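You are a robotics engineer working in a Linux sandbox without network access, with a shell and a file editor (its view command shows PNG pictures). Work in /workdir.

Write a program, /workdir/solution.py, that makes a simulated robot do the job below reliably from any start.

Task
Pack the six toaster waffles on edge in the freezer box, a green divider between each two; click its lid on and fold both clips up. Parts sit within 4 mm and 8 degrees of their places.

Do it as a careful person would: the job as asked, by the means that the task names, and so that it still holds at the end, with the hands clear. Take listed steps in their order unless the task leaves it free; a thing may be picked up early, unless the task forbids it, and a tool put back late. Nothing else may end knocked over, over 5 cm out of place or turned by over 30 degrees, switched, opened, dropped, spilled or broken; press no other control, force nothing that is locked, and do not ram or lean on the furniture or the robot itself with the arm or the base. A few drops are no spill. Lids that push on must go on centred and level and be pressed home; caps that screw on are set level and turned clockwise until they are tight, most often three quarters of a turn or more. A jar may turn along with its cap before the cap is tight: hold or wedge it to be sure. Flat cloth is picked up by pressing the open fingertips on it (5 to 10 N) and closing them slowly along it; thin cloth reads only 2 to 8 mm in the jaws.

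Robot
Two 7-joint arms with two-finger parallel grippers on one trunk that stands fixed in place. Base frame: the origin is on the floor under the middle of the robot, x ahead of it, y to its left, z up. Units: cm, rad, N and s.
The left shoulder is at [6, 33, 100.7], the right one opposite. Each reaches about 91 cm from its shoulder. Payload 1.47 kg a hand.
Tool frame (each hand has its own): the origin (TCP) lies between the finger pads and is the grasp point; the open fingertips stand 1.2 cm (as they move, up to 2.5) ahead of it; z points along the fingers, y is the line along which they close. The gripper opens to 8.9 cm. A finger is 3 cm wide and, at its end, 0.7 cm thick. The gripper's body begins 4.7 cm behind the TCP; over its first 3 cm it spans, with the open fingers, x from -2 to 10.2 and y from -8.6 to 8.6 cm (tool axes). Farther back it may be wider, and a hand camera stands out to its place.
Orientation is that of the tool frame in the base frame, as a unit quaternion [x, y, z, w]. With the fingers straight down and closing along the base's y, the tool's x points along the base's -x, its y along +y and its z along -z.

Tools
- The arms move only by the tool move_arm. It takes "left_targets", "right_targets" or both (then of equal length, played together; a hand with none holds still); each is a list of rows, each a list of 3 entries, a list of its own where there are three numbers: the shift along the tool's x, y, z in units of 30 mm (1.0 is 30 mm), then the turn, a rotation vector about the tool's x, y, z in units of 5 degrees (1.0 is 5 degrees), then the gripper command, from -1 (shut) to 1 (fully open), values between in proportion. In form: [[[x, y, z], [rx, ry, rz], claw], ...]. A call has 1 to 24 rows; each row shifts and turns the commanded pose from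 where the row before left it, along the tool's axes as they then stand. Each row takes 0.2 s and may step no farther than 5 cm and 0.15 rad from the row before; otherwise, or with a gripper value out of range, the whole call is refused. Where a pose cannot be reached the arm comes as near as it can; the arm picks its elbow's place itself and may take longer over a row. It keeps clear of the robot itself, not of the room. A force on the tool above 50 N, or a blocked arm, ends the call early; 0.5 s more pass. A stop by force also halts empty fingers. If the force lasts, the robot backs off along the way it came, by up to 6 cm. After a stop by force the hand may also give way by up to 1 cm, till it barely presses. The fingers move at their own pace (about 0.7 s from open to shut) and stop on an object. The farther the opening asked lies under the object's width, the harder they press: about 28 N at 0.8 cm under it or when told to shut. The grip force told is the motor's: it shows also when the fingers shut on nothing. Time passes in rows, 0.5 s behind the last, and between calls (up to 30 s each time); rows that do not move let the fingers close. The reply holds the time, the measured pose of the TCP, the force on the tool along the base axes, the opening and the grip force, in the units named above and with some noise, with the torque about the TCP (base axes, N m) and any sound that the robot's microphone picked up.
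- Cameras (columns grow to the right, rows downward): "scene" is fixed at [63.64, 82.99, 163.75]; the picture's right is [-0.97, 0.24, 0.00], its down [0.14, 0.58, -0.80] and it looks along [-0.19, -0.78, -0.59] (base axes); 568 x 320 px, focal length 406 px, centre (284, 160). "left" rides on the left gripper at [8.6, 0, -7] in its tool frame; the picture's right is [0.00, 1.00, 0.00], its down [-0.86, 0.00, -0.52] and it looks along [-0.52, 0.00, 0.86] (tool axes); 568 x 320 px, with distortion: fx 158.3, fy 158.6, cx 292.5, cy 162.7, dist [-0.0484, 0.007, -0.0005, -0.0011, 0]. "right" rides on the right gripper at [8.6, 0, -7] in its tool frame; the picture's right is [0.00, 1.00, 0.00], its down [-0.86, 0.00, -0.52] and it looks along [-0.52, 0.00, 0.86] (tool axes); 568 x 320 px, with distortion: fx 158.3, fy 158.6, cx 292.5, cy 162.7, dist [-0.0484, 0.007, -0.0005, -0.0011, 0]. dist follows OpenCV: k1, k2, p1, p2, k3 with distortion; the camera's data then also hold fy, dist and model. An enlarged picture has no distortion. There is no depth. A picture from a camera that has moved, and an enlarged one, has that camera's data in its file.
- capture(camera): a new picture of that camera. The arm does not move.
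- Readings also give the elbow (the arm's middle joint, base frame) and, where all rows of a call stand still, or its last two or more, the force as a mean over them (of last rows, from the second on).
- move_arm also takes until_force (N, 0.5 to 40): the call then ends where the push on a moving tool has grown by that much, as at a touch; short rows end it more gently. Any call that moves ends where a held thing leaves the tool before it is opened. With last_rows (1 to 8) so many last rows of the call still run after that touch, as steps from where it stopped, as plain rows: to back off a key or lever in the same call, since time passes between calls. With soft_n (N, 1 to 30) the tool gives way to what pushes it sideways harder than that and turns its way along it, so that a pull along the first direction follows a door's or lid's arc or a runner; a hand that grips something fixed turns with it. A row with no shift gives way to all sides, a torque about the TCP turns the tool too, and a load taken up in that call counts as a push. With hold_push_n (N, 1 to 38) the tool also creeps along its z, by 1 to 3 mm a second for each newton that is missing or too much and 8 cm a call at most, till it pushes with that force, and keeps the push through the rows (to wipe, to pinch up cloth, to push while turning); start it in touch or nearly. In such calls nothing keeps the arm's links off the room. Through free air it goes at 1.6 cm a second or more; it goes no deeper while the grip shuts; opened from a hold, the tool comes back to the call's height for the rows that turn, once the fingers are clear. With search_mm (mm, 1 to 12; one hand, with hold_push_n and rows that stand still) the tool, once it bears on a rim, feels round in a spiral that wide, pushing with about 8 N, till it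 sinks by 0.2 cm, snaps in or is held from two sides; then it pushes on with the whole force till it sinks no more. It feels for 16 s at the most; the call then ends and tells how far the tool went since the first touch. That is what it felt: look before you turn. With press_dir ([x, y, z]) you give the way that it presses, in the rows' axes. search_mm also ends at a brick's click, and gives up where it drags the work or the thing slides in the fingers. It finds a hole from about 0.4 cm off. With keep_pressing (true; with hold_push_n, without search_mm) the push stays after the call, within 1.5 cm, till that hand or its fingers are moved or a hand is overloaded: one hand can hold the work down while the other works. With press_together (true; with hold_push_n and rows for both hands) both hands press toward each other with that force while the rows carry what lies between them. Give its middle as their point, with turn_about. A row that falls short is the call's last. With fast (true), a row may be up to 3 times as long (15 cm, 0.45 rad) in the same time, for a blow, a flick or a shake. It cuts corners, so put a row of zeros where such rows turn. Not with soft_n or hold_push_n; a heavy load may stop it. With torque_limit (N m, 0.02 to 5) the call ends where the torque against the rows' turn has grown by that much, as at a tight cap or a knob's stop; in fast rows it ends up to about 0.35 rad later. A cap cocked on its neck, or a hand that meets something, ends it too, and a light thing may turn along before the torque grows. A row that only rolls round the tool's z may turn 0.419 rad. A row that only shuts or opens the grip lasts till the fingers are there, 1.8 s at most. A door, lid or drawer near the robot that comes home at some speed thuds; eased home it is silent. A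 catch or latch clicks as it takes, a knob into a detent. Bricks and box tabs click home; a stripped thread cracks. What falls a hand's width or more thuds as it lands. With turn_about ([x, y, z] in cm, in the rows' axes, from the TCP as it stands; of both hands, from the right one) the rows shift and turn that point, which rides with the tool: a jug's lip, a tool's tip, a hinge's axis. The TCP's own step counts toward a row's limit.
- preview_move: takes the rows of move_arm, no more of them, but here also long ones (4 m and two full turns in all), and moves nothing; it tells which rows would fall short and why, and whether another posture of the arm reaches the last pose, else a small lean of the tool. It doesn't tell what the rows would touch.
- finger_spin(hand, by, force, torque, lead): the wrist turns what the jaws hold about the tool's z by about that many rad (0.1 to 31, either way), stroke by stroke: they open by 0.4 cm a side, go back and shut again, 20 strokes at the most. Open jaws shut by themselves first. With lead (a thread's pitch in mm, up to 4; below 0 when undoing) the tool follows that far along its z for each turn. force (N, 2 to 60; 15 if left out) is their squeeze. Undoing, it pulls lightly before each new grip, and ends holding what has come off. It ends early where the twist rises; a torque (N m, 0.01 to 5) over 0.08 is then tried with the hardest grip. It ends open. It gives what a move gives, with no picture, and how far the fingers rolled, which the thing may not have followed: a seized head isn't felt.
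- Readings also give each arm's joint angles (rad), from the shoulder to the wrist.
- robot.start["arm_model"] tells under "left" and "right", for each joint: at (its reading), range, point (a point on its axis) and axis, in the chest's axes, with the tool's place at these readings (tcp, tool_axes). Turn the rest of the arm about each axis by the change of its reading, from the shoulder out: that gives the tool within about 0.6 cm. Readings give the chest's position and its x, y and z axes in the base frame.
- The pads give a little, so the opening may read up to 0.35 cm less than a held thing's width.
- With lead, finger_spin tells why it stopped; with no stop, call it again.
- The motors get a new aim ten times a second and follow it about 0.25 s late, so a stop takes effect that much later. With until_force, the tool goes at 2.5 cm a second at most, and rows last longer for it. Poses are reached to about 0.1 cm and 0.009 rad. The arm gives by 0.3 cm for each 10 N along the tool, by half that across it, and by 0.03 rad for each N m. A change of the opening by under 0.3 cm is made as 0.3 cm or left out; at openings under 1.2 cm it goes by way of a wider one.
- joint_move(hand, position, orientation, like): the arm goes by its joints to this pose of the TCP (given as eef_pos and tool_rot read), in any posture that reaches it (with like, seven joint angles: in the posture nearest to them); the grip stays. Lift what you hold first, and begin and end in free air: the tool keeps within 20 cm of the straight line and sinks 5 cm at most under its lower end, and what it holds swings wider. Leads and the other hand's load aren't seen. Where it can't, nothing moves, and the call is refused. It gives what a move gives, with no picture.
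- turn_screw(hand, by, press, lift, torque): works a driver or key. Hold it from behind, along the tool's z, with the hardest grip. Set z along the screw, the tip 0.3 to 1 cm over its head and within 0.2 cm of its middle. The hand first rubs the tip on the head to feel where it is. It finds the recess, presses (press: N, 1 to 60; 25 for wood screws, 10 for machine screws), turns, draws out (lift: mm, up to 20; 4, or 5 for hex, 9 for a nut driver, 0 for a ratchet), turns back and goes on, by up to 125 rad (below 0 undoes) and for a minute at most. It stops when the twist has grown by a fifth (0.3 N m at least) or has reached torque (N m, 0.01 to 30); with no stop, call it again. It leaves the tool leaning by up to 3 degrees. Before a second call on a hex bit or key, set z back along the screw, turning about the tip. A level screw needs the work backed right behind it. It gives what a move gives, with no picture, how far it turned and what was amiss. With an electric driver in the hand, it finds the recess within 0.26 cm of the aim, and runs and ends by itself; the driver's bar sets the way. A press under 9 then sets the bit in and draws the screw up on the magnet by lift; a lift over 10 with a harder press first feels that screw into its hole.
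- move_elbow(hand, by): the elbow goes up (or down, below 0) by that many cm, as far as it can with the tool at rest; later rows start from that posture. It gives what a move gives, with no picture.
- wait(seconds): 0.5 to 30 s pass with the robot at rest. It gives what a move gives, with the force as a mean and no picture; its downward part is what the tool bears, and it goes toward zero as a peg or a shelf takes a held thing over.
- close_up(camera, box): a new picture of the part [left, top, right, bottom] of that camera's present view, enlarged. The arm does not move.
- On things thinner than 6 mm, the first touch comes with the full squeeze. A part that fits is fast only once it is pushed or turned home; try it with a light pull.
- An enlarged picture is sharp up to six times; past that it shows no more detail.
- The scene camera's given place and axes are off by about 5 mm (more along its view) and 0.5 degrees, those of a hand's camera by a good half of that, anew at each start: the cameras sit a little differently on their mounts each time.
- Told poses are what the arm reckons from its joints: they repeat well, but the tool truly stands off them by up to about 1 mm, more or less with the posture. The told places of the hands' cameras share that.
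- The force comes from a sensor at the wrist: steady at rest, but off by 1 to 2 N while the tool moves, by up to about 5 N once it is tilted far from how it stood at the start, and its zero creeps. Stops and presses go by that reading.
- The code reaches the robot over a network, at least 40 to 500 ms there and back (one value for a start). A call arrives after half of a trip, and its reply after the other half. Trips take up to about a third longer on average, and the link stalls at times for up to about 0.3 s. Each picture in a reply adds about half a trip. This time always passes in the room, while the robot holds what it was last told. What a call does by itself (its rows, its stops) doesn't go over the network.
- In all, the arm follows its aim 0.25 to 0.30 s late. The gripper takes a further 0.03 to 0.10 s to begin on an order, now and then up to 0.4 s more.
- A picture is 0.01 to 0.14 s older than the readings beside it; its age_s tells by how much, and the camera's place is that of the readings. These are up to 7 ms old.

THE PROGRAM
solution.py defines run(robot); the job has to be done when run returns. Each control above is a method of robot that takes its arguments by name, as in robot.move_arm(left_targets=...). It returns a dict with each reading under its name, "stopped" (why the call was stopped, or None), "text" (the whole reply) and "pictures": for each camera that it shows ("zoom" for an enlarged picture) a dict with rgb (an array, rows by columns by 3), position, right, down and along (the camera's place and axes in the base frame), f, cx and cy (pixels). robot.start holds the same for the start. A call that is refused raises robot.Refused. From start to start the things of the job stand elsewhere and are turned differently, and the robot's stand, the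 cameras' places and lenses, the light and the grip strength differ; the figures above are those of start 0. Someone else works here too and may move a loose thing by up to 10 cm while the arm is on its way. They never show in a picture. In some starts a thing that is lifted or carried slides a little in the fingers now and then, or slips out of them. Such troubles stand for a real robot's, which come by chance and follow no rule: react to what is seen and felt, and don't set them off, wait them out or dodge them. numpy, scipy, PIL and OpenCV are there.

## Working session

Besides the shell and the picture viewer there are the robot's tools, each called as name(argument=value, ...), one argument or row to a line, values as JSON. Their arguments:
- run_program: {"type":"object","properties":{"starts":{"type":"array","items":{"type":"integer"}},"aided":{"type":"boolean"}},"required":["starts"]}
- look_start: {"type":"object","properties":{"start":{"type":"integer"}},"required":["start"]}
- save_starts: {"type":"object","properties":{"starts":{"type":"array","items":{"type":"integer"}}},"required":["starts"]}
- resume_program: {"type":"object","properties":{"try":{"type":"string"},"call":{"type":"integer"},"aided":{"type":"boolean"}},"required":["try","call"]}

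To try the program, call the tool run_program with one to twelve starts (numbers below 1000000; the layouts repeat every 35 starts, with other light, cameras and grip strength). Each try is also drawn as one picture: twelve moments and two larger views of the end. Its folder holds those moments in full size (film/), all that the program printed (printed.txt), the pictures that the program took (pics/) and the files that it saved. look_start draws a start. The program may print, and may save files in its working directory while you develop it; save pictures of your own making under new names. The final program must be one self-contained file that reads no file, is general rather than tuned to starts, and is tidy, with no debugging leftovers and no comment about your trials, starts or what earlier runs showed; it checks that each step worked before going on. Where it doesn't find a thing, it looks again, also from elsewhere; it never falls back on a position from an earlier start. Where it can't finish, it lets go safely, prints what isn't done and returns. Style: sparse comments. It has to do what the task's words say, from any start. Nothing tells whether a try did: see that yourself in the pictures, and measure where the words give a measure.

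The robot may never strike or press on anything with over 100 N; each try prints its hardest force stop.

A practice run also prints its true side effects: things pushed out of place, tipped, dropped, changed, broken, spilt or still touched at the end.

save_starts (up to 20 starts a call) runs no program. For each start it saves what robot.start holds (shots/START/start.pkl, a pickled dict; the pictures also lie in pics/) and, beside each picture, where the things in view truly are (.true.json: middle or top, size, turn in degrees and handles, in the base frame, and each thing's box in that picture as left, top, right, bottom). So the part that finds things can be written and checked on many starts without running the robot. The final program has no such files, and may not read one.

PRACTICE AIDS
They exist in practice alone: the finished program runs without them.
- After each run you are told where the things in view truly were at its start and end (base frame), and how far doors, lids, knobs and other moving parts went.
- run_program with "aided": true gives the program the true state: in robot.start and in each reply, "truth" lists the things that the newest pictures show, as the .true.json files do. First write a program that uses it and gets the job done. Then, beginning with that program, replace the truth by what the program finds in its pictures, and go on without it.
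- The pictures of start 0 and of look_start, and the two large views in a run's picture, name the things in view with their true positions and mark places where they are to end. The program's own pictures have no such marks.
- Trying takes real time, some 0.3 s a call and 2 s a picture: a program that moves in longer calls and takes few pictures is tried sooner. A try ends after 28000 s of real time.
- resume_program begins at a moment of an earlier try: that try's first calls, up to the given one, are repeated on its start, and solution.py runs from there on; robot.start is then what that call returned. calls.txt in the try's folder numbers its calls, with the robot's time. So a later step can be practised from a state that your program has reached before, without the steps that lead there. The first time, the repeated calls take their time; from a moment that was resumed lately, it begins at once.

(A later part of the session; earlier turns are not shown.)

```bash
cd /workdir; cat > /tmp/a.py <<'E'
import json,pickle,glob,numpy as np
for s in range(35):
    try: st=pickle.load(open(f'shots/{s}/start.pkl','rb'))
    except Exception as e: print(s,e); continue
    if s==0:
        for k,v in st.items():
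            if k!='pictures': print(k,v)
        print({k:{a:(b if a!='rgb' else b.shape) for a,b in v.items()} for k,v in st['pictures'].items()})
    th={}
    for c in ['scene','left','right']:
        for t in json.load(open(f'shots/{s}/pics/000_{c}.true.json'))['things']:
            th[(t['name'],tuple(t['centre']))]=t
    print('==',s,st['left_eef_pos'],st['right_eef_pos'],st['chest position'],st['pictures']['scene']['position'])
    for n in sorted(set(k[0] for k in th)):
        L=[t for k,t in th.items() if k[0]==n]
        print('  ',n,len(L),L[0]['centre'],L[-1]['centre'] if len(L)>1 else '',L[0].get('size'),L[0].get('yaw'),L[0].get('foot_top_z'),L[0].get('pivot',''),L[0].get('now',''))
E
python3 /tmp/a.py
```

```text
stopped None
text time_s: 0.0
left_eef_pos: [41.6, 51.28, 114.37]
left_tool_rot: [0.001, 1.0, -0.001, -0.001]
left_force: [0.0, 0.0, 0.0]
left_torque: [0.0, 0.0, 0.0]
left_opening: 8.87
left_grip_force: 0.1
left_joint angles: [-0.813, -0.241, 0.283, 1.775, 0.066, 1.6, 2.602]
left_elbow: [5.62, 30.51, 130.41]
right_eef_pos: [30.95, -23.94, 126.97]
right_tool_rot: [-0.002, 1.0, -0.001, 0.0]
right_force: [0.0, 0.0, 0.0]
right_torque: [0.0, 0.0, 0.0]
right_opening: 8.87
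right_grip_force: 0.1
right_joint angles: [1.306, -0.572, -0.468, 1.541, -0.288, 2.105, -2.391]
right_elbow: [5.19, -45.11, 127.91]
chest position: [-0.0, -0.02, 100.7]
chest axes: [[1.0, 0.0002, 0.0], [-0.0002, 1.0, 0.0], [0.0, 0.0, 1.0]]
time_s 0.0
left_eef_pos [41.6, 51.28, 114.37]
left_tool_rot [0.001, 1.0, -0.001, -0.001]
left_force [0.0, 0.0, 0.0]
left_torque [0.0, 0.0, 0.0]
left_opening 8.87
left_grip_force 0.1
left_joint angles [-0.813, -0.241, 0.283, 1.775, 0.066, 1.6, 2.602]
left_elbow [5.62, 30.51, 130.41]
right_eef_pos [30.95, -23.94, 126.97]
right_tool_rot [-0.002, 1.0, -0.001, 0.0]
right_force [0.0, 0.0, 0.0]
right_torque [0.0, 0.0, 0.0]
right_opening 8.87
right_grip_force 0.1
right_joint angles [1.306, -0.572, -0.468, 1.541, -0.288, 2.105, -2.391]
right_elbow [5.19, -45.11, 127.91]
chest position [-0.0, -0.02, 100.7]
chest axes [[1.0, 0.0002, 0.0], [-0.0002, 1.0, 0.0], [0.0, 0.0, 1.0]]
arm_model {'left': {'at': [-0.81332, -0.2412, 0.28222, 1.7743, 0.06702, 1.60117, 2.60298], 'range': [[-3.05433, 3.05433], [-2.02458, 2.05949], [-3.05433, 3.05433], [-0.05236, 3.15905], [-3.05433, 3.05433], [-1.65806, 3.10669], [-3.05433, 3.05433]], 'point': [[6.0, 33.0, 0.0], [6.0, 33.0, 0.0], [1.19, 27.92, 28.45], [5.62, 30.47, 29.66], [35.11, 47.43, 38.36], [35.11, 47.43, 38.36], [41.63, 51.3, 28.65]], 'axis': [[0.0, 0.0, -1.0], [-0.7265, 0.6871, 0.0], [0.1641, 0.1735, -0.9711], [-0.512, 0.8564, 0.0665], [-0.8589, -0.5113, -0.0285], [-0.5115, 0.8593, -0.0004], [0.0013, 0.0013, 1.0]], 'slides': [False, False, False, False, False, False, False], 'tcp': [41.61, 51.28, 13.67], 'tool_axes': [[-1.0, 0.0016, 0.0013], [0.0016, 1.0, -0.0013], [-0.0013, -0.0013, -1.0]]}, 'right': {'at': [1.3062, -0.57229, -0.46845, 1.5413, -0.28885, 2.10504, -2.39075], 'range': [[-3.05433, 3.05433],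 [-2.02458, 2.05949], [-3.05433, 3.05433], [-0.05236, 3.15905], [-3.05433, 3.05433], [-1.65806, 3.10669], [-3.05433, 3.05433]], 'point': [[6.0, -33.0, 0.0], [6.0, -33.0, 0.0], [1.85, -48.31, 24.63], [5.17, -45.13, 27.17], [25.42, -29.1, 50.96], [25.42, -29.1, 50.96], [30.95, -23.91, 41.25]], 'axis': [[0.0, 0.0, 1.0], [-0.9652, 0.2616, 0.0], [-0.1416, -0.5226, 0.8407], [-0.7619, 0.5997, 0.2445], [0.6275, 0.5903, 0.5077], [-0.6848, 0.7288, -0.001], [-0.0006, -0.0018, -1.0]], 'slides': [False, False, False, False, False, False, False], 'tcp': [30.94, -23.94, 26.27], 'tool_axes': [[-1.0, -0.0034, 0.0006], [-0.0034, 1.0, -0.0018], [-0.0006, -0.0018, -1.0]]}}
{'scene': {'position': array([ 63.64,  82.99, 163.75]), 'right': array([-0.9718,  0.2358,  0.    ]), 'down': array([ 0.1401,  0.5775, -0.8043]), 'along': array([-0.1896, -0.7816, -0.5942]), 'f': 406.1, 'cx': 284.0, 'cy': 160.0, 'age_s': 0.036, 'rgb': (320, 568, 3)}, 'right': {'position': array([ 22.27, -23.97, 134.05]), 'right': array([-0.0044,  1.    , -0.0029]), 'down': array([0.8557, 0.0053, 0.5175]), 'along': array([ 5.175e-01, -2.000e-04, -8.557e-01]), 'f': 158.3, 'cx': 292.5, 'cy': 162.7, 'fy': 158.6, 'dist': array([-0.0484,  0.007 , -0.0005, -0.0011,  0.    ]), 'model': 'radial', 'age_s': 0.052, 'rgb': (320, 568, 3)}, 'left': {'position': array([ 33.01,  51.32, 121.41]), 'right': array([ 8.0e-04,  1.0e+00, -2.6e-03]), 'down': array([8.56e-01, 6.00e-04, 5.17e-01]), 'along': array([ 0.517 , -0.0026, -0.856 ]), 'f': 158.3, 'cx': 292.5, 'cy': 162.7, 'fy': 158.6, 'dist': array([-0.0484,  0.007 , -0.0005, -0.0011,  0.    ]), 'model': 'radial', 'age_s': 0.045, 'rgb': (320, 568, 3)}}
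== 0 [41.6, 51.28, 114.37] [30.95, -23.94, 126.97] [-0.0, -0.02, 100.7] [ 63.64  82.99 163.75]
   batter bowl 1 [56.4, 16.5, 95.5]  [17.6, 17.2, 9.1] -135.0 [91.0, 100.1]  
   divider 5 [46.8, -12.5, 95.3] [55.7, -1.2, 95.3] [10.2, 0.3, 7.4] -39.0 [91.6, 99.0]  
   freezer box 1 [60.1, -22.3, 94.3]  [11.0, 19.2, 6.6] -38.0 [91.0, 97.6]  
   freezer box lid 1 [78.6, -36.2, 94.5]  [11.6, 19.8, 7.1] -116.0 [91.0, 98.1]  
   heat dial 1 [76.0, 51.6, 96.9]  None None None [76.4, 51.1, 96.9] 0.0
   left box clip 1 [53.9, -17.6, 95.9]  None None None [55.2, -18.5, 95.8] 90.0
   toaster waffle 6 [32.7, -5.3, 96.7] [46.7, 6.8, 96.7] [9.9, 9.9, 1.7] -49.0 [91.8, 101.7]  
== 1 [39.13, 1.77, 117.53] [32.12, -33.42, 119.01] [0.01, -0.02, 100.7] [108.38 -66.01 168.23]
   batter bowl 1 [56.4, 16.5, 95.5]  [17.6, 17.2, 9.1] -135.0 [91.0, 100.1]  
   divider 5 [45.5, -19.4, 95.3] [53.1, -7.1, 95.3] [10.2, 0.3, 7.4] -32.0 [91.6, 99.0]  
   divider holder 1 [49.3, -13.3, 92.4]  [8.0, 16.4, 2.8] -32.0 [91.0, 93.8]  
   freezer box 1 [63.2, -25.6, 94.3]  [11.0, 19.2, 6.6] -59.0 [91.0, 97.6]  
   freezer box lid 1 [81.8, -42.1, 94.5]  [11.6, 19.8, 7.1] 158.0 [91.0, 98.1]  
   toast rack 1 [41.2, 0.4, 93.2]  [8.4, 21.8, 4.5] -48.0 [91.0, 95.5]  
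   toaster waffle 6 [34.3, -5.8, 96.7] [48.1, 6.5, 96.7] [9.9, 9.9, 1.7] -48.0 [91.8, 101.7]  
== 2 [39.16, 0.4, 127.4] [31.05, -23.82, 117.11] [-0.01, -0.01, 100.71] [ 41.53  48.08 166.77]
   divider 5 [47.0, -21.8, 95.3] [57.3, -11.7, 95.3] [10.2, 0.3, 7.4] -46.0 [91.6, 99.0]  
   divider holder 1 [52.2, -16.8, 92.4]  [8.0, 16.4, 2.8] -46.0 [91.0, 93.8]  
   freezer box 1 [63.6, -25.3, 94.3]  [11.0, 19.2, 6.6] -45.0 [91.0, 97.6]  
   freezer box lid 1 [82.3, -41.2, 94.5]  [11.6, 19.8, 7.1] 23.0 [91.0, 98.1]  
   left box clip 1 [58.1, -19.7, 95.9]  None None None [59.2, -20.8, 95.8] 90.0
   toast rack 1 [45.2, -3.0, 93.2]  [8.4, 21.8, 4.5] -48.0 [91.0, 95.5]  
   toaster waffle 6 [38.3, -9.2, 96.7] [52.0, 3.2, 96.7] [9.9, 9.9, 1.7] -48.0 [91.8, 101.7]  
== 3 [38.34, 7.57, 120.2] [32.44, -21.93, 121.71] [-0.01, 0.0, 100.71] [ 83.67  45.96 175.61]
   divider 5 [48.4, -8.2, 95.3] [58.9, 1.6, 95.3] [10.2, 0.3, 7.4] -47.0 [91.6, 99.0]  
   divider holder 1 [53.6, -3.3, 92.4]  [8.0, 16.4, 2.8] -47.0 [91.0, 93.8]  
   freezer box 1 [65.8, -12.8, 94.3]  [11.0, 19.2, 6.6] 142.0 [91.0, 97.6]  
   freezer box lid 1 [89.7, -33.8, 94.5]  [11.6, 19.8, 7.1] 22.0 [91.0, 98.1]  
   right box clip 1 [59.6, -7.9, 95.9]  None None None [60.9, -8.9, 95.8] 90.0
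   toast rack 1 [46.6, 9.1, 93.2]  [8.4, 21.8, 4.5] -54.0 [91.0, 95.5]  
   toaster waffle 6 [39.1, 3.7, 96.7] [54.1, 14.5, 96.7] [9.9, 9.9, 1.7] -54.0 [91.8, 101.7]  
== 4 [31.97, 1.78, 124.2] [31.36, -23.45, 120.83] [0.0, -0.02, 100.71] [ 74.2  43.3 165.8]
   divider 5 [41.4, -19.8, 95.3] [49.0, -7.5, 95.3] [10.2, 0.3, 7.4] -32.0 [91.6, 99.0]  
   divider holder 1 [45.2, -13.6, 92.4]  [8.0, 16.4, 2.8] -32.0 [91.0, 93.8]  
   freezer box 1 [57.7, -21.5, 94.3]  [11.0, 19.2, 6.6] -47.0 [91.0, 97.6]  
   freezer box lid 1 [68.3, -36.2, 94.5]  [11.6, 19.8, 7.1] -59.0 [91.0, 98.1]  
   left box clip 1 [52.4, -15.7, 95.9]  None None None [53.5, -16.9, 95.8] 90.0
   toast rack 1 [35.5, -3.4, 93.2]  [8.4, 21.8, 4.5] -45.0 [91.0, 95.5]  
   toaster waffle 6 [29.0, -10.0, 96.7] [42.1, 3.1, 96.7] [9.9, 9.9, 1.7] -45.0 [91.8, 101.7]  
== 5 [38.79, 5.29, 124.58] [32.71, -21.52, 118.49] [-0.01, -0.02, 100.7] [ 94.72  15.09 182.05]
   divider 5 [52.3, -11.2, 95.3] [59.3, 1.4, 95.3] [10.2, 0.3, 7.4] -29.0 [91.6, 99.0]  
   divider holder 1 [55.8, -4.9, 92.4]  [8.0, 16.4, 2.8] -29.0 [91.0, 93.8]  
   freezer box 1 [65.4, -18.2, 94.3]  [11.0, 19.2, 6.6] -43.0 [91.0, 97.6]  
   freezer box lid 1 [76.5, -30.1, 94.5]  [11.6, 19.8, 7.1] 141.0 [91.0, 98.1]  
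   left box clip 1 [59.7, -12.9, 95.9]  None None None [60.8, -13.9, 95.8] 90.0
   toast rack 1 [41.1, 4.4, 93.2]  [8.4, 21.8, 4.5] -55.0 [91.0, 95.5]  
   toaster waffle 6 [33.6, -0.9, 96.7] [48.7, 9.7, 96.7] [9.9, 9.9, 1.7] -55.0 [91.8, 101.7]  
== 6 [33.87, 42.22, 114.39] [34.5, -42.22, 118.6] [0.0, 0.01, 100.69] [ 99.66 -60.3  195.1 ]
   divider 5 [51.6, -23.8, 95.3] [61.5, -13.3, 95.3] [10.2, 0.3, 7.4] -44.0 [91.6, 99.0]  
   divider holder 1 [56.6, -18.5, 92.4]  [8.0, 16.4, 2.8] -44.0 [91.0, 93.8]  
   freezer box 1 [65.0, -34.0, 94.3]  [11.0, 19.2, 6.6] -31.0 [91.0, 97.6]  
   freezer box lid 1 [81.4, -49.4, 94.5]  [11.6, 19.8, 7.1] -22.0 [91.0, 98.1]  
   left box clip 1 [58.2, -30.0, 95.9]  None None None [59.6, -30.8, 95.8] 90.0
   toast rack 1 [42.1, -9.3, 93.2]  [8.4, 21.8, 4.5] -55.0 [91.0, 95.5]  
   toaster waffle 6 [34.5, -14.6, 96.7] [49.6, -4.0, 96.7] [9.9, 9.9, 1.7] -55.0 [91.8, 101.7]  
== 7 [31.99, 1.77, 124.85] [30.62, -24.35, 121.96] [0.01, 0.01, 100.71] [ 18.67  46.87 167.05]
   divider 5 [43.5, -15.7, 95.3] [53.7, -5.6, 95.3] [10.2, 0.3, 7.4] -45.0 [91.6, 99.0]  
   divider holder 1 [48.6, -10.6, 92.4]  [8.0, 16.4, 2.8] -45.0 [91.0, 93.8]  
   freezer box 1 [61.6, -22.2, 94.3]  [11.0, 19.2, 6.6] -30.0 [91.0, 97.6]  
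   freezer box lid 1 [78.3, -37.0, 94.5]  [11.6, 19.8, 7.1] 11.0 [91.0, 98.1]  
   left box clip 1 [54.8, -18.3, 95.9]  None None None [56.2, -19.1, 95.8] 90.0
   toast rack 1 [39.9, 1.3, 93.2]  [8.4, 21.8, 4.5] -51.0 [91.0, 95.5]  
   toaster waffle 6 [32.7, -4.5, 96.7] [47.1, 7.1, 96.7] [9.9, 9.9, 1.7] -51.0 [91.8, 101.7]  
== 8 [38.66, 6.3, 120.24] [28.66, -26.7, 121.63] [0.0, -0.01, 100.7] [ 78.    38.36 174.23]
   batter bowl 1 [59.9, 13.0, 95.5]  [17.6, 17.2, 9.1] -135.0 [91.0, 100.1]  
   divider 5 [45.5, -16.4, 95.3] [58.1, -9.4, 95.3] [10.2, 0.3, 7.4] -61.0 [91.6, 99.0]  
   divider holder 1 [51.8, -12.9, 92.4]  [8.0, 16.4, 2.8] -61.0 [91.0, 93.8]  
   freezer box 1 [68.2, -23.7, 94.3]  [11.0, 19.2, 6.6] -130.0 [91.0, 97.6]  
   freezer box lid 1 [83.2, -42.0, 94.5]  [11.6, 19.8, 7.1] -47.0 [91.0, 98.1]  
   toast rack 1 [40.9, -0.6, 93.2]  [8.4, 21.8, 4.5] -43.0 [91.0, 95.5]  
   toaster waffle 6 [34.6, -7.3, 96.7] [47.2, 6.2, 96.7] [9.9, 9.9, 1.7] -43.0 [91.8, 101.7]  
== 9 [31.8, 3.97, 114.55] [30.98, -23.97, 122.75] [0.01, 0.0, 100.71] [104.74 -17.35 185.13]
   batter bowl 1 [56.4, 16.5, 95.5]  [17.6, 17.2, 9.1] -135.0 [91.0, 100.1]  
   divider 5 [46.8, -17.4, 95.3] [54.9, -5.5, 95.3] [10.2, 0.3, 7.4] -34.0 [91.6, 99.0]  
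   divider holder 1 [50.9, -11.5, 92.4]  [8.0, 16.4, 2.8] -34.0 [91.0, 93.8]  
   freezer box 1 [63.1, -23.1, 94.3]  [11.0, 19.2, 6.6] 119.0 [91.0, 97.6]  
   freezer box lid 1 [79.9, -38.3, 94.5]  [11.6, 19.8, 7.1] -132.0 [91.0, 98.1]  
   toast rack 1 [40.8, 1.6, 93.2]  [8.4, 21.8, 4.5] -41.0 [91.0, 95.5]  
   toaster waffle 6 [34.7, -5.4, 96.7] [46.9, 8.5, 96.7] [9.9, 9.9, 1.7] -41.0 [91.8, 101.7]  
== 10 [38.4, 7.6, 117.78] [32.85, -21.25, 126.28] [-0.03, -0.01, 100.69] [119.81 -31.83 159.42]
   batter bowl 1 [56.4, 16.5, 95.5]  [17.6, 17.2, 9.1] -135.0 [91.0, 100.1]  
   divider 5 [42.4, -14.4, 95.3] [52.0, -3.7, 95.3] [10.2, 0.3, 7.4] -42.0 [91.6, 99.0]  
   divider holder 1 [47.2, -9.0, 92.4]  [8.0, 16.4, 2.8] -42.0 [91.0, 93.8]  
   freezer box 1 [60.5, -20.4, 94.3]  [11.0, 19.2, 6.6] -65.0 [91.0, 97.6]  
   freezer box lid 1 [75.2, -35.4, 94.5]  [11.6, 19.8, 7.1] -50.0 [91.0, 98.1]  
   toast rack 1 [37.3, 2.1, 93.2]  [8.4, 21.8, 4.5] -41.0 [91.0, 95.5]  
   toaster waffle 6 [31.2, -4.9, 96.7] [43.3, 9.2, 96.7] [9.9, 9.9, 1.7] -41.0 [91.8, 101.7]  
== 11 [39.19, 0.23, 114.42] [28.48, -26.94, 125.34] [0.01, -0.0, 100.72] [ 97.48 -46.68 184.6 ]
   batter bowl 1 [56.4, 9.4, 95.5]  [17.6, 17.2, 9.1] -135.0 [91.0, 100.1]  
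   divider 5 [44.0, -25.0, 95.3] [54.4, -15.0, 95.3] [10.2, 0.3, 7.4] -46.0 [91.6, 99.0]  
   divider holder 1 [49.2, -20.0, 92.4]  [8.0, 16.4, 2.8] -46.0 [91.0, 93.8]  
   freezer box 1 [61.2, -29.4, 94.3]  [11.0, 19.2, 6.6] -44.0 [91.0, 97.6]  
   freezer box lid 1 [76.6, -44.7, 94.5]  [11.6, 19.8, 7.1] -142.0 [91.0, 98.1]  
   toast rack 1 [41.4, -6.4, 93.2]  [8.4, 21.8, 4.5] -42.0 [91.0, 95.5]  
   toaster waffle 6 [35.2, -13.3, 96.7] [47.6, 0.4, 96.7] [9.9, 9.9, 1.7] -42.0 [91.8, 101.7]  
== 12 [36.5, 14.23, 125.12] [32.87, -21.27, 120.65] [-0.0, 0.01, 100.7] [132.95 -19.33 159.63]
   batter bowl 1 [63.4, 23.6, 95.5]  [17.6, 17.2, 9.1] -135.0 [91.0, 100.1]  
   divider 5 [50.4, -4.0, 95.3] [62.5, 3.8, 95.3] [10.2, 0.3, 7.4] -57.0 [91.6, 99.0]  
   divider holder 1 [56.5, -0.1, 92.4]  [8.0, 16.4, 2.8] -57.0 [91.0, 93.8]  
   freezer box 1 [67.1, -13.6, 94.3]  [11.0, 19.2, 6.6] -59.0 [91.0, 97.6]  
   freezer box lid 1 [84.7, -30.9, 94.5]  [11.6, 19.8, 7.1] -112.0 [91.0, 98.1]  
   toast rack 1 [46.2, 8.4, 93.2]  [8.4, 21.8, 4.5] -49.0 [91.0, 95.5]  
   toaster waffle 6 [39.3, 2.3, 96.7] [53.2, 14.5, 96.7] [9.9, 9.9, 1.7] -49.0 [91.8, 101.7]  
== 13 [31.97, 1.96, 117.49] [29.49, -25.78, 122.36] [0.01, 0.0, 100.7] [ 91.1  -79.52 174.27]
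   batter bowl 1 [59.9, 13.0, 95.5]  [17.6, 17.2, 9.1] -135.0 [91.0, 100.1]  
   divider 5 [48.2, -17.4, 95.3] [58.6, -7.4, 95.3] [10.2, 0.3, 7.4] -46.0 [91.6, 99.0]  
   divider holder 1 [53.4, -12.4, 92.4]  [8.0, 16.4, 2.8] -46.0 [91.0, 93.8]  
   freezer box 1 [64.8, -24.1, 94.3]  [11.0, 19.2, 6.6] -28.0 [91.0, 97.6]  
   freezer box lid 1 [85.7, -40.2, 94.5]  [11.6, 19.8, 7.1] 36.0 [91.0, 98.1]  
   toast rack 1 [44.1, -3.4, 93.2]  [8.4, 21.8, 4.5] -43.0 [91.0, 95.5]  
   toaster waffle 6 [37.7, -10.2, 96.7] [50.4, 3.3, 96.7] [9.9, 9.9, 1.7] -43.0 [91.8, 101.7]  
== 14 [31.96, -2.58, 114.4] [30.34, -39.74, 121.93] [0.0, 0.0, 100.7] [108.92 -52.87 175.71]
   batter bowl 1 [56.4, 2.3, 95.5]  [17.6, 17.2, 9.1] -135.0 [91.0, 100.1]  
   divider 5 [41.5, -31.2, 95.3] [52.7, -22.2, 95.3] [10.2, 0.3, 7.4] -51.0 [91.6, 99.0]  
   divider holder 1 [47.1, -26.7, 92.4]  [8.0, 16.4, 2.8] -51.0 [91.0, 93.8]  
   freezer box 1 [60.4, -35.7, 94.3]  [11.0, 19.2, 6.6] -44.0 [91.0, 97.6]  
   freezer box lid 1 [76.4, -51.3, 94.5]  [11.6, 19.8, 7.1] -77.0 [91.0, 98.1]  
   toast rack 1 [40.6, -12.7, 93.2]  [8.4, 21.8, 4.5] -52.0 [91.0, 95.5]  
   toaster waffle 6 [33.3, -18.3, 96.7] [47.9, -7.0, 96.7] [9.9, 9.9, 1.7] -52.0 [91.8, 101.7]  
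== 15 [31.97, 2.33, 114.45] [30.17, -25.01, 121.29] [0.0, 0.0, 100.69] [ 44.33  58.89 155.73]
   batter bowl 1 [56.4, 16.5, 95.5]  [17.6, 17.2, 9.1] -135.0 [91.0, 100.1]  
   divider 5 [40.9, -16.8, 95.3] [50.3, -5.9, 95.3] [10.2, 0.3, 7.4] -41.0 [91.6, 99.0]  
   divider holder 1 [45.6, -11.3, 92.4]  [8.0, 16.4, 2.8] -41.0 [91.0, 93.8]  
   freezer box 1 [63.7, -24.8, 94.3]  [11.0, 19.2, 6.6] -40.0 [91.0, 97.6]  
   freezer box lid 1 [76.9, -37.7, 94.5]  [11.6, 19.8, 7.1] 154.0 [91.0, 98.1]  
   toast rack 1 [38.6, 0.5, 93.2]  [8.4, 21.8, 4.5] -34.0 [91.0, 95.5]  
   toaster waffle 6 [33.4, -7.1, 96.7] [43.8, 8.2, 96.7] [9.9, 9.9, 1.7] -34.0 [91.8, 101.7]  
== 16 [31.48, 5.76, 122.82] [32.17, -22.31, 120.34] [0.0, -0.01, 100.71] [ 48.    46.14 170.57]
   divider 5 [44.1, -14.7, 95.3] [54.5, -4.7, 95.3] [10.2, 0.3, 7.4] -46.0 [91.6, 99.0]  
   divider holder 1 [49.3, -9.7, 92.4]  [8.0, 16.4, 2.8] -46.0 [91.0, 93.8]  
   freezer box 1 [61.5, -22.2, 94.3]  [11.0, 19.2, 6.6] -24.0 [91.0, 97.6]  
   freezer box lid 1 [73.6, -34.5, 94.5]  [11.6, 19.8, 7.1] -40.0 [91.0, 98.1]  
   left box clip 1 [54.3, -19.0, 95.9]  None None None [55.8, -19.7, 95.8] 90.0
   toast rack 1 [39.9, -0.9, 93.2]  [8.4, 21.8, 4.5] -41.0 [91.0, 95.5]  
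   toaster waffle 6 [33.8, -7.9, 96.7] [45.9, 6.1, 96.7] [9.9, 9.9, 1.7] -41.0 [91.8, 101.7]  
== 17 [31.99, 1.84, 124.4] [27.56, -27.81, 119.52] [0.01, 0.0, 100.68] [101.1  -76.21 164.67]
   divider 5 [44.2, -12.2, 95.3] [55.0, -2.6, 95.3] [10.2, 0.3, 7.4] -48.0 [91.6, 99.0]  
   divider holder 1 [49.6, -7.4, 92.4]  [8.0, 16.4, 2.8] -48.0 [91.0, 93.8]  
   freezer box 1 [60.5, -22.8, 94.3]  [11.0, 19.2, 6.6] -36.0 [91.0, 97.6]  
   freezer box lid 1 [78.4, -39.7, 94.5]  [11.6, 19.8, 7.1] -152.0 [91.0, 98.1]  
   left box clip 1 [54.2, -18.3, 95.9]  None None None [55.4, -19.2, 95.8] 90.0
   toast rack 1 [37.9, -0.2, 93.2]  [8.4, 21.8, 4.5] -45.0 [91.0, 95.5]  
   toaster waffle 6 [31.4, -6.8, 96.7] [44.5, 6.3, 96.7] [9.9, 9.9, 1.7] -45.0 [91.8, 101.7]  
== 18 [46.19, 2.25, 122.63] [30.48, -24.63, 118.9] [0.01, 0.0, 100.71] [107.87 -39.27 172.47]
   batter bowl 1 [56.4, 16.5, 95.5]  [17.6, 17.2, 9.1] -135.0 [91.0, 100.1]  
   divider 5 [46.1, -12.7, 95.3] [58.6, -5.6, 95.3] [10.2, 0.3, 7.4] -61.0 [91.6, 99.0]  
   divider holder 1 [52.3, -9.2, 92.4]  [8.0, 16.4, 2.8] -61.0 [91.0, 93.8]  
   freezer box 1 [64.5, -22.8, 94.3]  [11.0, 19.2, 6.6] -45.0 [91.0, 97.6]  
   freezer box lid 1 [75.8, -36.2, 94.5]  [11.6, 19.8, 7.1] -37.0 [91.0, 98.1]  
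   toast rack 1 [40.8, -0.5, 93.2]  [8.4, 21.8, 4.5] -45.0 [91.0, 95.5]  
   toaster waffle 6 [34.2, -6.9, 96.7] [47.4, 6.0, 96.7] [9.9, 9.9, 1.7] -45.0 [91.8, 101.7]  
== 19 [31.94, 2.39, 114.41] [29.09, -26.16, 125.72] [-0.02, -0.01, 100.72] [ 97.13 -78.89 163.48]
   batter bowl 1 [52.8, 13.0, 95.5]  [17.6, 17.2, 9.1] -135.0 [91.0, 100.1]  
   divider 5 [38.4, -15.5, 95.3] [49.6, -6.4, 95.3] [10.2, 0.3, 7.4] -51.0 [91.6, 99.0]  
   divider holder 1 [44.0, -10.9, 92.4]  [8.0, 16.4, 2.8] -51.0 [91.0, 93.8]  
   freezer box 1 [58.3, -27.1, 94.3]  [11.0, 19.2, 6.6] -82.0 [91.0, 97.6]  
   freezer box lid 1 [74.6, -42.7, 94.5]  [11.6, 19.8, 7.1] 110.0 [91.0, 98.1]  
   toast rack 1 [34.2, -2.8, 93.2]  [8.4, 21.8, 4.5] -48.0 [91.0, 95.5]  
   toaster waffle 6 [27.3, -9.0, 96.7] [41.1, 3.4, 96.7] [9.9, 9.9, 1.7] -48.0 [91.8, 101.7]  
== 20 [39.15, -0.85, 114.42] [33.29, -32.19, 118.17] [0.01, -0.02, 100.7] [105.67 -73.81 161.86]
   batter bowl 1 [59.9, 5.9, 95.5]  [17.6, 17.2, 9.1] -135.0 [91.0, 100.1]  
   divider 5 [47.3, -26.8, 95.3] [58.9, -18.3, 95.3] [10.2, 0.3, 7.4] -54.0 [91.6, 99.0]  
   divider holder 1 [53.1, -22.6, 92.4]  [8.0, 16.4, 2.8] -54.0 [91.0, 93.8]  
   freezer box 1 [65.4, -31.2, 94.3]  [11.0, 19.2, 6.6] -50.0 [91.0, 97.6]  
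   freezer box lid 1 [78.0, -45.2, 94.5]  [11.6, 19.8, 7.1] 149.0 [91.0, 98.1]  
   toast rack 1 [43.0, -11.8, 93.2]  [8.4, 21.8, 4.5] -46.0 [91.0, 95.5]  
   toaster waffle 6 [36.3, -18.2, 96.7] [49.7, -5.4, 96.7] [9.9, 9.9, 1.7] -46.0 [91.8, 101.7]  
== 21 [31.98, -2.42, 114.44] [28.56, -26.82, 120.36] [-0.01, -0.01, 100.7] [109.37 -70.48 161.62]
   batter bowl 1 [52.8, 13.0, 95.5]  [17.6, 17.2, 9.1] -135.0 [91.0, 100.1]  
   divider 5 [40.2, -17.8, 95.3] [50.9, -8.2, 95.3] [10.2, 0.3, 7.4] -48.0 [91.6, 99.0]  
   divider holder 1 [45.6, -13.0, 92.4]  [8.0, 16.4, 2.8] -48.0 [91.0, 93.8]  
   freezer box 1 [58.2, -27.3, 94.3]  [11.0, 19.2, 6.6] -44.0 [91.0, 97.6]  
   freezer box lid 1 [76.9, -42.1, 94.5]  [11.6, 19.8, 7.1] 55.0 [91.0, 98.1]  
   toast rack 1 [36.0, -4.7, 93.2]  [8.4, 21.8, 4.5] -45.0 [91.0, 95.5]  
   toaster waffle 6 [29.4, -11.2, 96.7] [42.5, 1.8, 96.7] [9.9, 9.9, 1.7] -45.0 [91.8, 101.7]  
== 22 [41.29, 51.95, 114.38] [30.73, -24.23, 122.02] [-0.01, -0.01, 100.69] [ 62.42  85.9  162.37]
   divider 5 [50.9, -10.5, 95.3] [64.3, -5.0, 95.3] [10.2, 0.3, 7.4] -68.0 [91.6, 99.0]  
   divider holder 1 [57.6, -7.7, 92.4]  [8.0, 16.4, 2.8] -68.0 [91.0, 93.8]  
   freezer box 1 [69.6, -24.0, 94.3]  [11.0, 19.2, 6.6] -53.0 [91.0, 97.6]  
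   freezer box lid 1 [86.6, -40.4, 94.5]  [11.6, 19.8, 7.1] -117.0 [91.0, 98.1]  
   left box clip 1 [64.9, -17.7, 95.9]  None None None [65.9, -19.0, 95.8] 90.0
   toast rack 1 [44.6, 2.1, 93.2]  [8.4, 21.8, 4.5] -50.0 [91.0, 95.5]  
   toaster waffle 6 [37.5, -3.8, 96.7] [51.7, 8.0, 96.7] [9.9, 9.9, 1.7] -50.0 [91.8, 101.7]  
== 23 [31.92, 2.43, 114.41] [35.82, -33.93, 122.49] [0.0, 0.01, 100.69] [ 76.98  23.15 188.39]
   batter bowl 1 [52.8, 13.0, 95.5]  [17.6, 17.2, 9.1] -135.0 [91.0, 100.1]  
   divider 5 [43.5, -16.5, 95.3] [54.2, -6.9, 95.3] [10.2, 0.3, 7.4] -48.0 [91.6, 99.0]  
   divider holder 1 [48.8, -11.7, 92.4]  [8.0, 16.4, 2.8] -48.0 [91.0, 93.8]  
   freezer box 1 [57.8, -26.2, 94.3]  [11.0, 19.2, 6.6] -46.0 [91.0, 97.6]  
   freezer box lid 1 [78.7, -47.4, 94.5]  [11.6, 19.8, 7.1] 74.0 [91.0, 98.1]  
   toast rack 1 [35.9, -2.4, 93.2]  [8.4, 21.8, 4.5] -41.0 [91.0, 95.5]  
   toaster waffle 6 [29.9, -9.5, 96.7] [42.0, 4.6, 96.7] [9.9, 9.9, 1.7] -41.0 [91.8, 101.7]  
== 24 [31.52, 5.7, 123.19] [32.42, -21.86, 122.86] [-0.02, 0.02, 100.71] [ 71.53  58.03 163.27]
   divider 5 [49.4, -10.9, 95.3] [61.1, -2.6, 95.3] [10.2, 0.3, 7.4] -55.0 [91.6, 99.0]  
   divider holder 1 [55.3, -6.7, 92.4]  [8.0, 16.4, 2.8] -55.0 [91.0, 93.8]  
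   freezer box 1 [66.0, -17.1, 94.3]  [11.0, 19.2, 6.6] -51.0 [91.0, 97.6]  
   freezer box lid 1 [85.0, -38.6, 94.5]  [11.6, 19.8, 7.1] 153.0 [91.0, 98.1]  
   left box clip 1 [61.1, -11.0, 95.9]  None None None [62.1, -12.2, 95.8] 90.0
   toast rack 1 [43.8, 5.2, 93.2]  [8.4, 21.8, 4.5] -53.0 [91.0, 95.5]  
   toaster waffle 6 [36.4, -0.4, 96.7] [51.2, 10.7, 96.7] [9.9, 9.9, 1.7] -53.0 [91.8, 101.7]  
== 25 [31.82, 3.67, 114.42] [26.98, -28.36, 126.67] [-0.01, 0.02, 100.7] [ 82.86  43.76 162.86]
   batter bowl 1 [52.8, 13.0, 95.5]  [17.6, 17.2, 9.1] -135.0 [91.0, 100.1]  
   divider 5 [43.9, -20.4, 95.3] [51.6, -8.3, 95.3] [10.2, 0.3, 7.4] -33.0 [91.6, 99.0]  
   divider holder 1 [47.7, -14.3, 92.4]  [8.0, 16.4, 2.8] -33.0 [91.0, 93.8]  
   freezer box 1 [59.3, -23.0, 94.3]  [11.0, 19.2, 6.6] -42.0 [91.0, 97.6]  
   freezer box lid 1 [74.3, -40.0, 94.5]  [11.6, 19.8, 7.1] 141.0 [91.0, 98.1]  
   toast rack 1 [35.7, -2.2, 93.2]  [8.4, 21.8, 4.5] -60.0 [91.0, 95.5]  
   toaster waffle 6 [27.6, -6.8, 96.7] [43.7, 2.4, 96.7] [9.9, 9.9, 1.7] -60.0 [91.8, 101.7]  
== 26 [32.03, -0.73, 121.63] [35.92, -42.75, 120.95] [-0.0, -0.0, 100.7] [ 70.51  40.09 167.99]
   batter bowl 1 [56.4, 9.4, 95.5]  [17.6, 17.2, 9.1] -135.0 [91.0, 100.1]  
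   divider 5 [46.1, -20.8, 95.3] [57.9, -12.5, 95.3] [10.2, 0.3, 7.4] -55.0 [91.6, 99.0]  
   freezer box 1 [62.8, -29.7, 94.3]  [11.0, 19.2, 6.6] -52.0 [91.0, 97.6]  
   freezer box lid 1 [77.5, -49.1, 94.5]  [11.6, 19.8, 7.1] 24.0 [91.0, 98.1]  
   left box clip 1 [58.0, -23.5, 95.9]  None None None [59.0, -24.7, 95.8] 90.0
   toast rack 1 [41.1, -7.2, 93.2]  [8.4, 21.8, 4.5] -49.0 [91.0, 95.5]  
   toaster waffle 6 [34.1, -13.3, 96.7] [48.0, -1.1, 96.7] [9.9, 9.9, 1.7] -49.0 [91.8, 101.7]  
== 27 [32.0, 1.74, 122.49] [39.54, -48.0, 123.25] [0.0, -0.02, 100.71] [ 96.3  -56.87 181.91]
   batter bowl 1 [56.4, 9.4, 95.5]  [17.6, 17.2, 9.1] -135.0 [91.0, 100.1]  
   divider 5 [42.9, -23.7, 95.3] [53.4, -13.9, 95.3] [10.2, 0.3, 7.4] -47.0 [91.6, 99.0]  
   freezer box 1 [63.0, -29.5, 94.3]  [11.0, 19.2, 6.6] -66.0 [91.0, 97.6]  
   freezer box lid 1 [77.9, -49.3, 94.5]  [11.6, 19.8, 7.1] 139.0 [91.0, 98.1]  
   right box clip 1 [66.2, -36.7, 95.9]  None None None [65.5, -35.3, 95.8] 90.0
   toast rack 1 [38.2, -5.8, 93.2]  [8.4, 21.8, 4.5] -51.0 [91.0, 95.5]  
   toaster waffle 6 [31.0, -11.6, 96.7] [45.4, 0.0, 96.7] [9.9, 9.9, 1.7] -51.0 [91.8, 101.7]  
== 28 [32.03, -0.13, 121.79] [39.97, -37.15, 116.67] [-0.01, -0.02, 100.72] [109.69 -65.41 156.3 ]
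   divider 5 [38.0, -21.3, 95.3] [48.0, -10.9, 95.3] [10.2, 0.3, 7.4] -44.0 [91.6, 99.0]  
   freezer box 1 [55.3, -25.5, 94.3]  [11.0, 19.2, 6.6] -43.0 [91.0, 97.6]  
   freezer box lid 1 [72.6, -40.3, 94.5]  [11.6, 19.8, 7.1] 163.0 [91.0, 98.1]  
   left box clip 1 [49.6, -20.1, 95.9]  None None None [50.8, -21.2, 95.8] 90.0
   right box clip 1 [61.1, -30.9, 95.9]  None None None [59.9, -29.8, 95.8] 90.0
   toast rack 1 [36.6, -1.5, 93.2]  [8.4, 21.8, 4.5] -39.0 [91.0, 95.5]  
   toaster waffle 6 [30.7, -8.6, 96.7] [42.5, 5.7, 96.7] [9.9, 9.9, 1.7] -39.0 [91.8, 101.7]  
== 29 [31.44, 6.22, 124.78] [32.4, -21.97, 117.78] [-0.0, 0.01, 100.7] [110.27 -44.88 172.74]
   divider 5 [46.2, -10.9, 95.3] [55.2, 0.3, 95.3] [10.2, 0.3, 7.4] -39.0 [91.6, 99.0]  
   divider holder 1 [50.7, -5.3, 92.4]  [8.0, 16.4, 2.8] -39.0 [91.0, 93.8]  
   freezer box 1 [59.6, -18.6, 94.3]  [11.0, 19.2, 6.6] 140.0 [91.0, 97.6]  
   freezer box lid 1 [73.9, -35.7, 94.5]  [11.6, 19.8, 7.1] -156.0 [91.0, 98.1]  
   right box clip 1 [53.6, -13.5, 95.9]  None None None [54.8, -14.6, 95.8] 90.0
   toast rack 1 [37.2, 0.8, 93.2]  [8.4, 21.8, 4.5] -45.0 [91.0, 95.5]  
   toaster waffle 6 [30.6, -5.8, 96.7] [43.7, 7.3, 96.7] [9.9, 9.9, 1.7] -45.0 [91.8, 101.7]  
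== 30 [31.76, 4.2, 114.45] [29.72, -25.54, 127.04] [-0.02, -0.02, 100.69] [112.05 -53.63 173.99]
   batter bowl 1 [56.4, 16.5, 95.5]  [17.6, 17.2, 9.1] -135.0 [91.0, 100.1]  
   divider 5 [43.6, -17.9, 95.3] [53.0, -7.0, 95.3] [10.2, 0.3, 7.4] -41.0 [91.6, 99.0]  
   divider holder 1 [48.3, -12.5, 92.4]  [8.0, 16.4, 2.8] -41.0 [91.0, 93.8]  
   freezer box 1 [63.6, -20.2, 94.3]  [11.0, 19.2, 6.6] -49.0 [91.0, 97.6]  
   freezer box lid 1 [78.8, -42.5, 94.5]  [11.6, 19.8, 7.1] -144.0 [91.0, 98.1]  
   toast rack 1 [37.3, 0.8, 93.2]  [8.4, 21.8, 4.5] -40.0 [91.0, 95.5]  
   toaster waffle 6 [31.4, -6.3, 96.7] [43.2, 7.9, 96.7] [9.9, 9.9, 1.7] -40.0 [91.8, 101.7]  
== 31 [38.66, 6.33, 120.64] [32.9, -21.24, 121.8] [-0.0, -0.0, 100.71] [109.91 -41.11 181.84]
   batter bowl 1 [59.9, 20.0, 95.5]  [17.6, 17.2, 9.1] -135.0 [91.0, 100.1]  
   divider 5 [44.9, -12.4, 95.3] [57.3, -5.2, 95.3] [10.2, 0.3, 7.4] -60.0 [91.6, 99.0]  
   divider holder 1 [51.1, -8.8, 92.4]  [8.0, 16.4, 2.8] -60.0 [91.0, 93.8]  
   freezer box 1 [64.5, -19.7, 94.3]  [11.0, 19.2, 6.6] -49.0 [91.0, 97.6]  
   freezer box lid 1 [83.2, -37.1, 94.5]  [11.6, 19.8, 7.1] -145.0 [91.0, 98.1]  
   toast rack 1 [44.4, 3.4, 93.2]  [8.4, 21.8, 4.5] -47.0 [91.0, 95.5]  
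   toaster waffle 6 [37.6, -2.9, 96.7] [51.2, 9.6, 96.7] [9.9, 9.9, 1.7] -47.0 [91.8, 101.7]  
== 32 [29.29, 26.0, 118.46] [43.42, -33.0, 118.54] [0.0, 0.01, 100.7] [114.34  18.82 177.04]
   batter bowl 1 [38.2, 51.5, 95.5]  [17.6, 17.2, 9.1] -90.0 [91.0, 100.1]  
   divider 5 [52.3, 18.1, 95.3] [48.5, 32.0, 95.3] [10.2, 0.3, 7.4] 15.0 [91.6, 99.0]  
   divider holder 1 [50.4, 25.1, 92.4]  [8.0, 16.4, 2.8] 15.0 [91.0, 93.8]  
   freezer box 1 [65.0, 25.7, 94.3]  [11.0, 19.2, 6.6] -3.0 [91.0, 97.6]  
   freezer box lid 1 [85.5, 28.9, 94.5]  [11.6, 19.8, 7.1] -179.0 [91.0, 98.1]  
   toast rack 1 [36.8, 27.1, 93.2]  [8.4, 21.8, 4.5] 3.0 [91.0, 95.5]  
   toaster waffle 6 [37.2, 17.9, 96.8] [36.3, 36.3, 96.8] [9.9, 9.9, 1.7] 3.0 [91.9, 101.8]  
== 33 [32.02, 1.09, 120.26] [31.15, -23.71, 116.52] [0.0, 0.02, 100.7] [ 76.51  43.8  168.92]
   divider 5 [46.5, -16.4, 95.3] [53.6, -3.9, 95.3] [10.2, 0.3, 7.4] -30.0 [91.6, 99.0]  
   divider holder 1 [50.1, -10.2, 92.4]  [8.0, 16.4, 2.8] -30.0 [91.0, 93.8]  
   freezer box 1 [62.7, -23.0, 94.3]  [11.0, 19.2, 6.6] -58.0 [91.0, 97.6]  
   freezer box lid 1 [74.8, -38.8, 94.5]  [11.6, 19.8, 7.1] -45.0 [91.0, 98.1]  
   left box clip 1 [58.5, -16.4, 95.9]  None None None [59.4, -17.8, 95.8] 90.0
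   toast rack 1 [39.5, -0.2, 93.2]  [8.4, 21.8, 4.5] -46.0 [91.0, 95.5]  
   toaster waffle 6 [32.9, -6.7, 96.7] [46.2, 6.2, 96.7] [9.9, 9.9, 1.7] -46.0 [91.8, 101.7]  
== 34 [31.81, -3.92, 114.41] [31.98, -33.49, 118.81] [-0.0, -0.01, 100.71] [ 60.86 -92.56 180.3 ]
   batter bowl 1 [56.4, 2.3, 95.5]  [17.6, 17.2, 9.1] -135.0 [91.0, 100.1]  
   divider 5 [43.3, -31.9, 95.3] [51.7, -20.2, 95.3] [10.2, 0.3, 7.4] -36.0 [91.6, 99.0]  
   divider holder 1 [47.5, -26.0, 92.4]  [8.0, 16.4, 2.8] -36.0 [91.0, 93.8]  
   freezer box 1 [62.2, -34.4, 94.3]  [11.0, 19.2, 6.6] -27.0 [91.0, 97.6]  
   freezer box lid 1 [76.7, -53.2, 94.5]  [11.6, 19.8, 7.1] 22.0 [91.0, 98.1]  
   toast rack 1 [37.0, -13.3, 93.2]  [8.4, 21.8, 4.5] -46.0 [91.0, 95.5]  
   toaster waffle 6 [30.4, -19.7, 96.7] [43.6, -6.8, 96.7] [9.9, 9.9, 1.7] -46.0 [91.8, 101.7]  
```

```bash
cd /workdir; mkdir -p v; cat > /tmp/b.py <<'E'
import cv2,numpy as np
for k,ss in enumerate([range(0,12),range(12,24),range(24,35)]):
    ims=[]
    for s in ss:
        im=cv2.imread(f'shots/{s}/pics/000_scene.png'); cv2.putText(im,str(s),(5,25),0,0.9,(0,255,255),2); ims.append(im)
    while len(ims)<12: ims.append(ims[0]*0)
    cv2.imwrite(f'v/scenes{k}.jpg',np.vstack([np.hstack(ims[i:i+3]) for i in range(0,12,3)]))
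E
python3 /tmp/b.py
```

```text
(no output)
```

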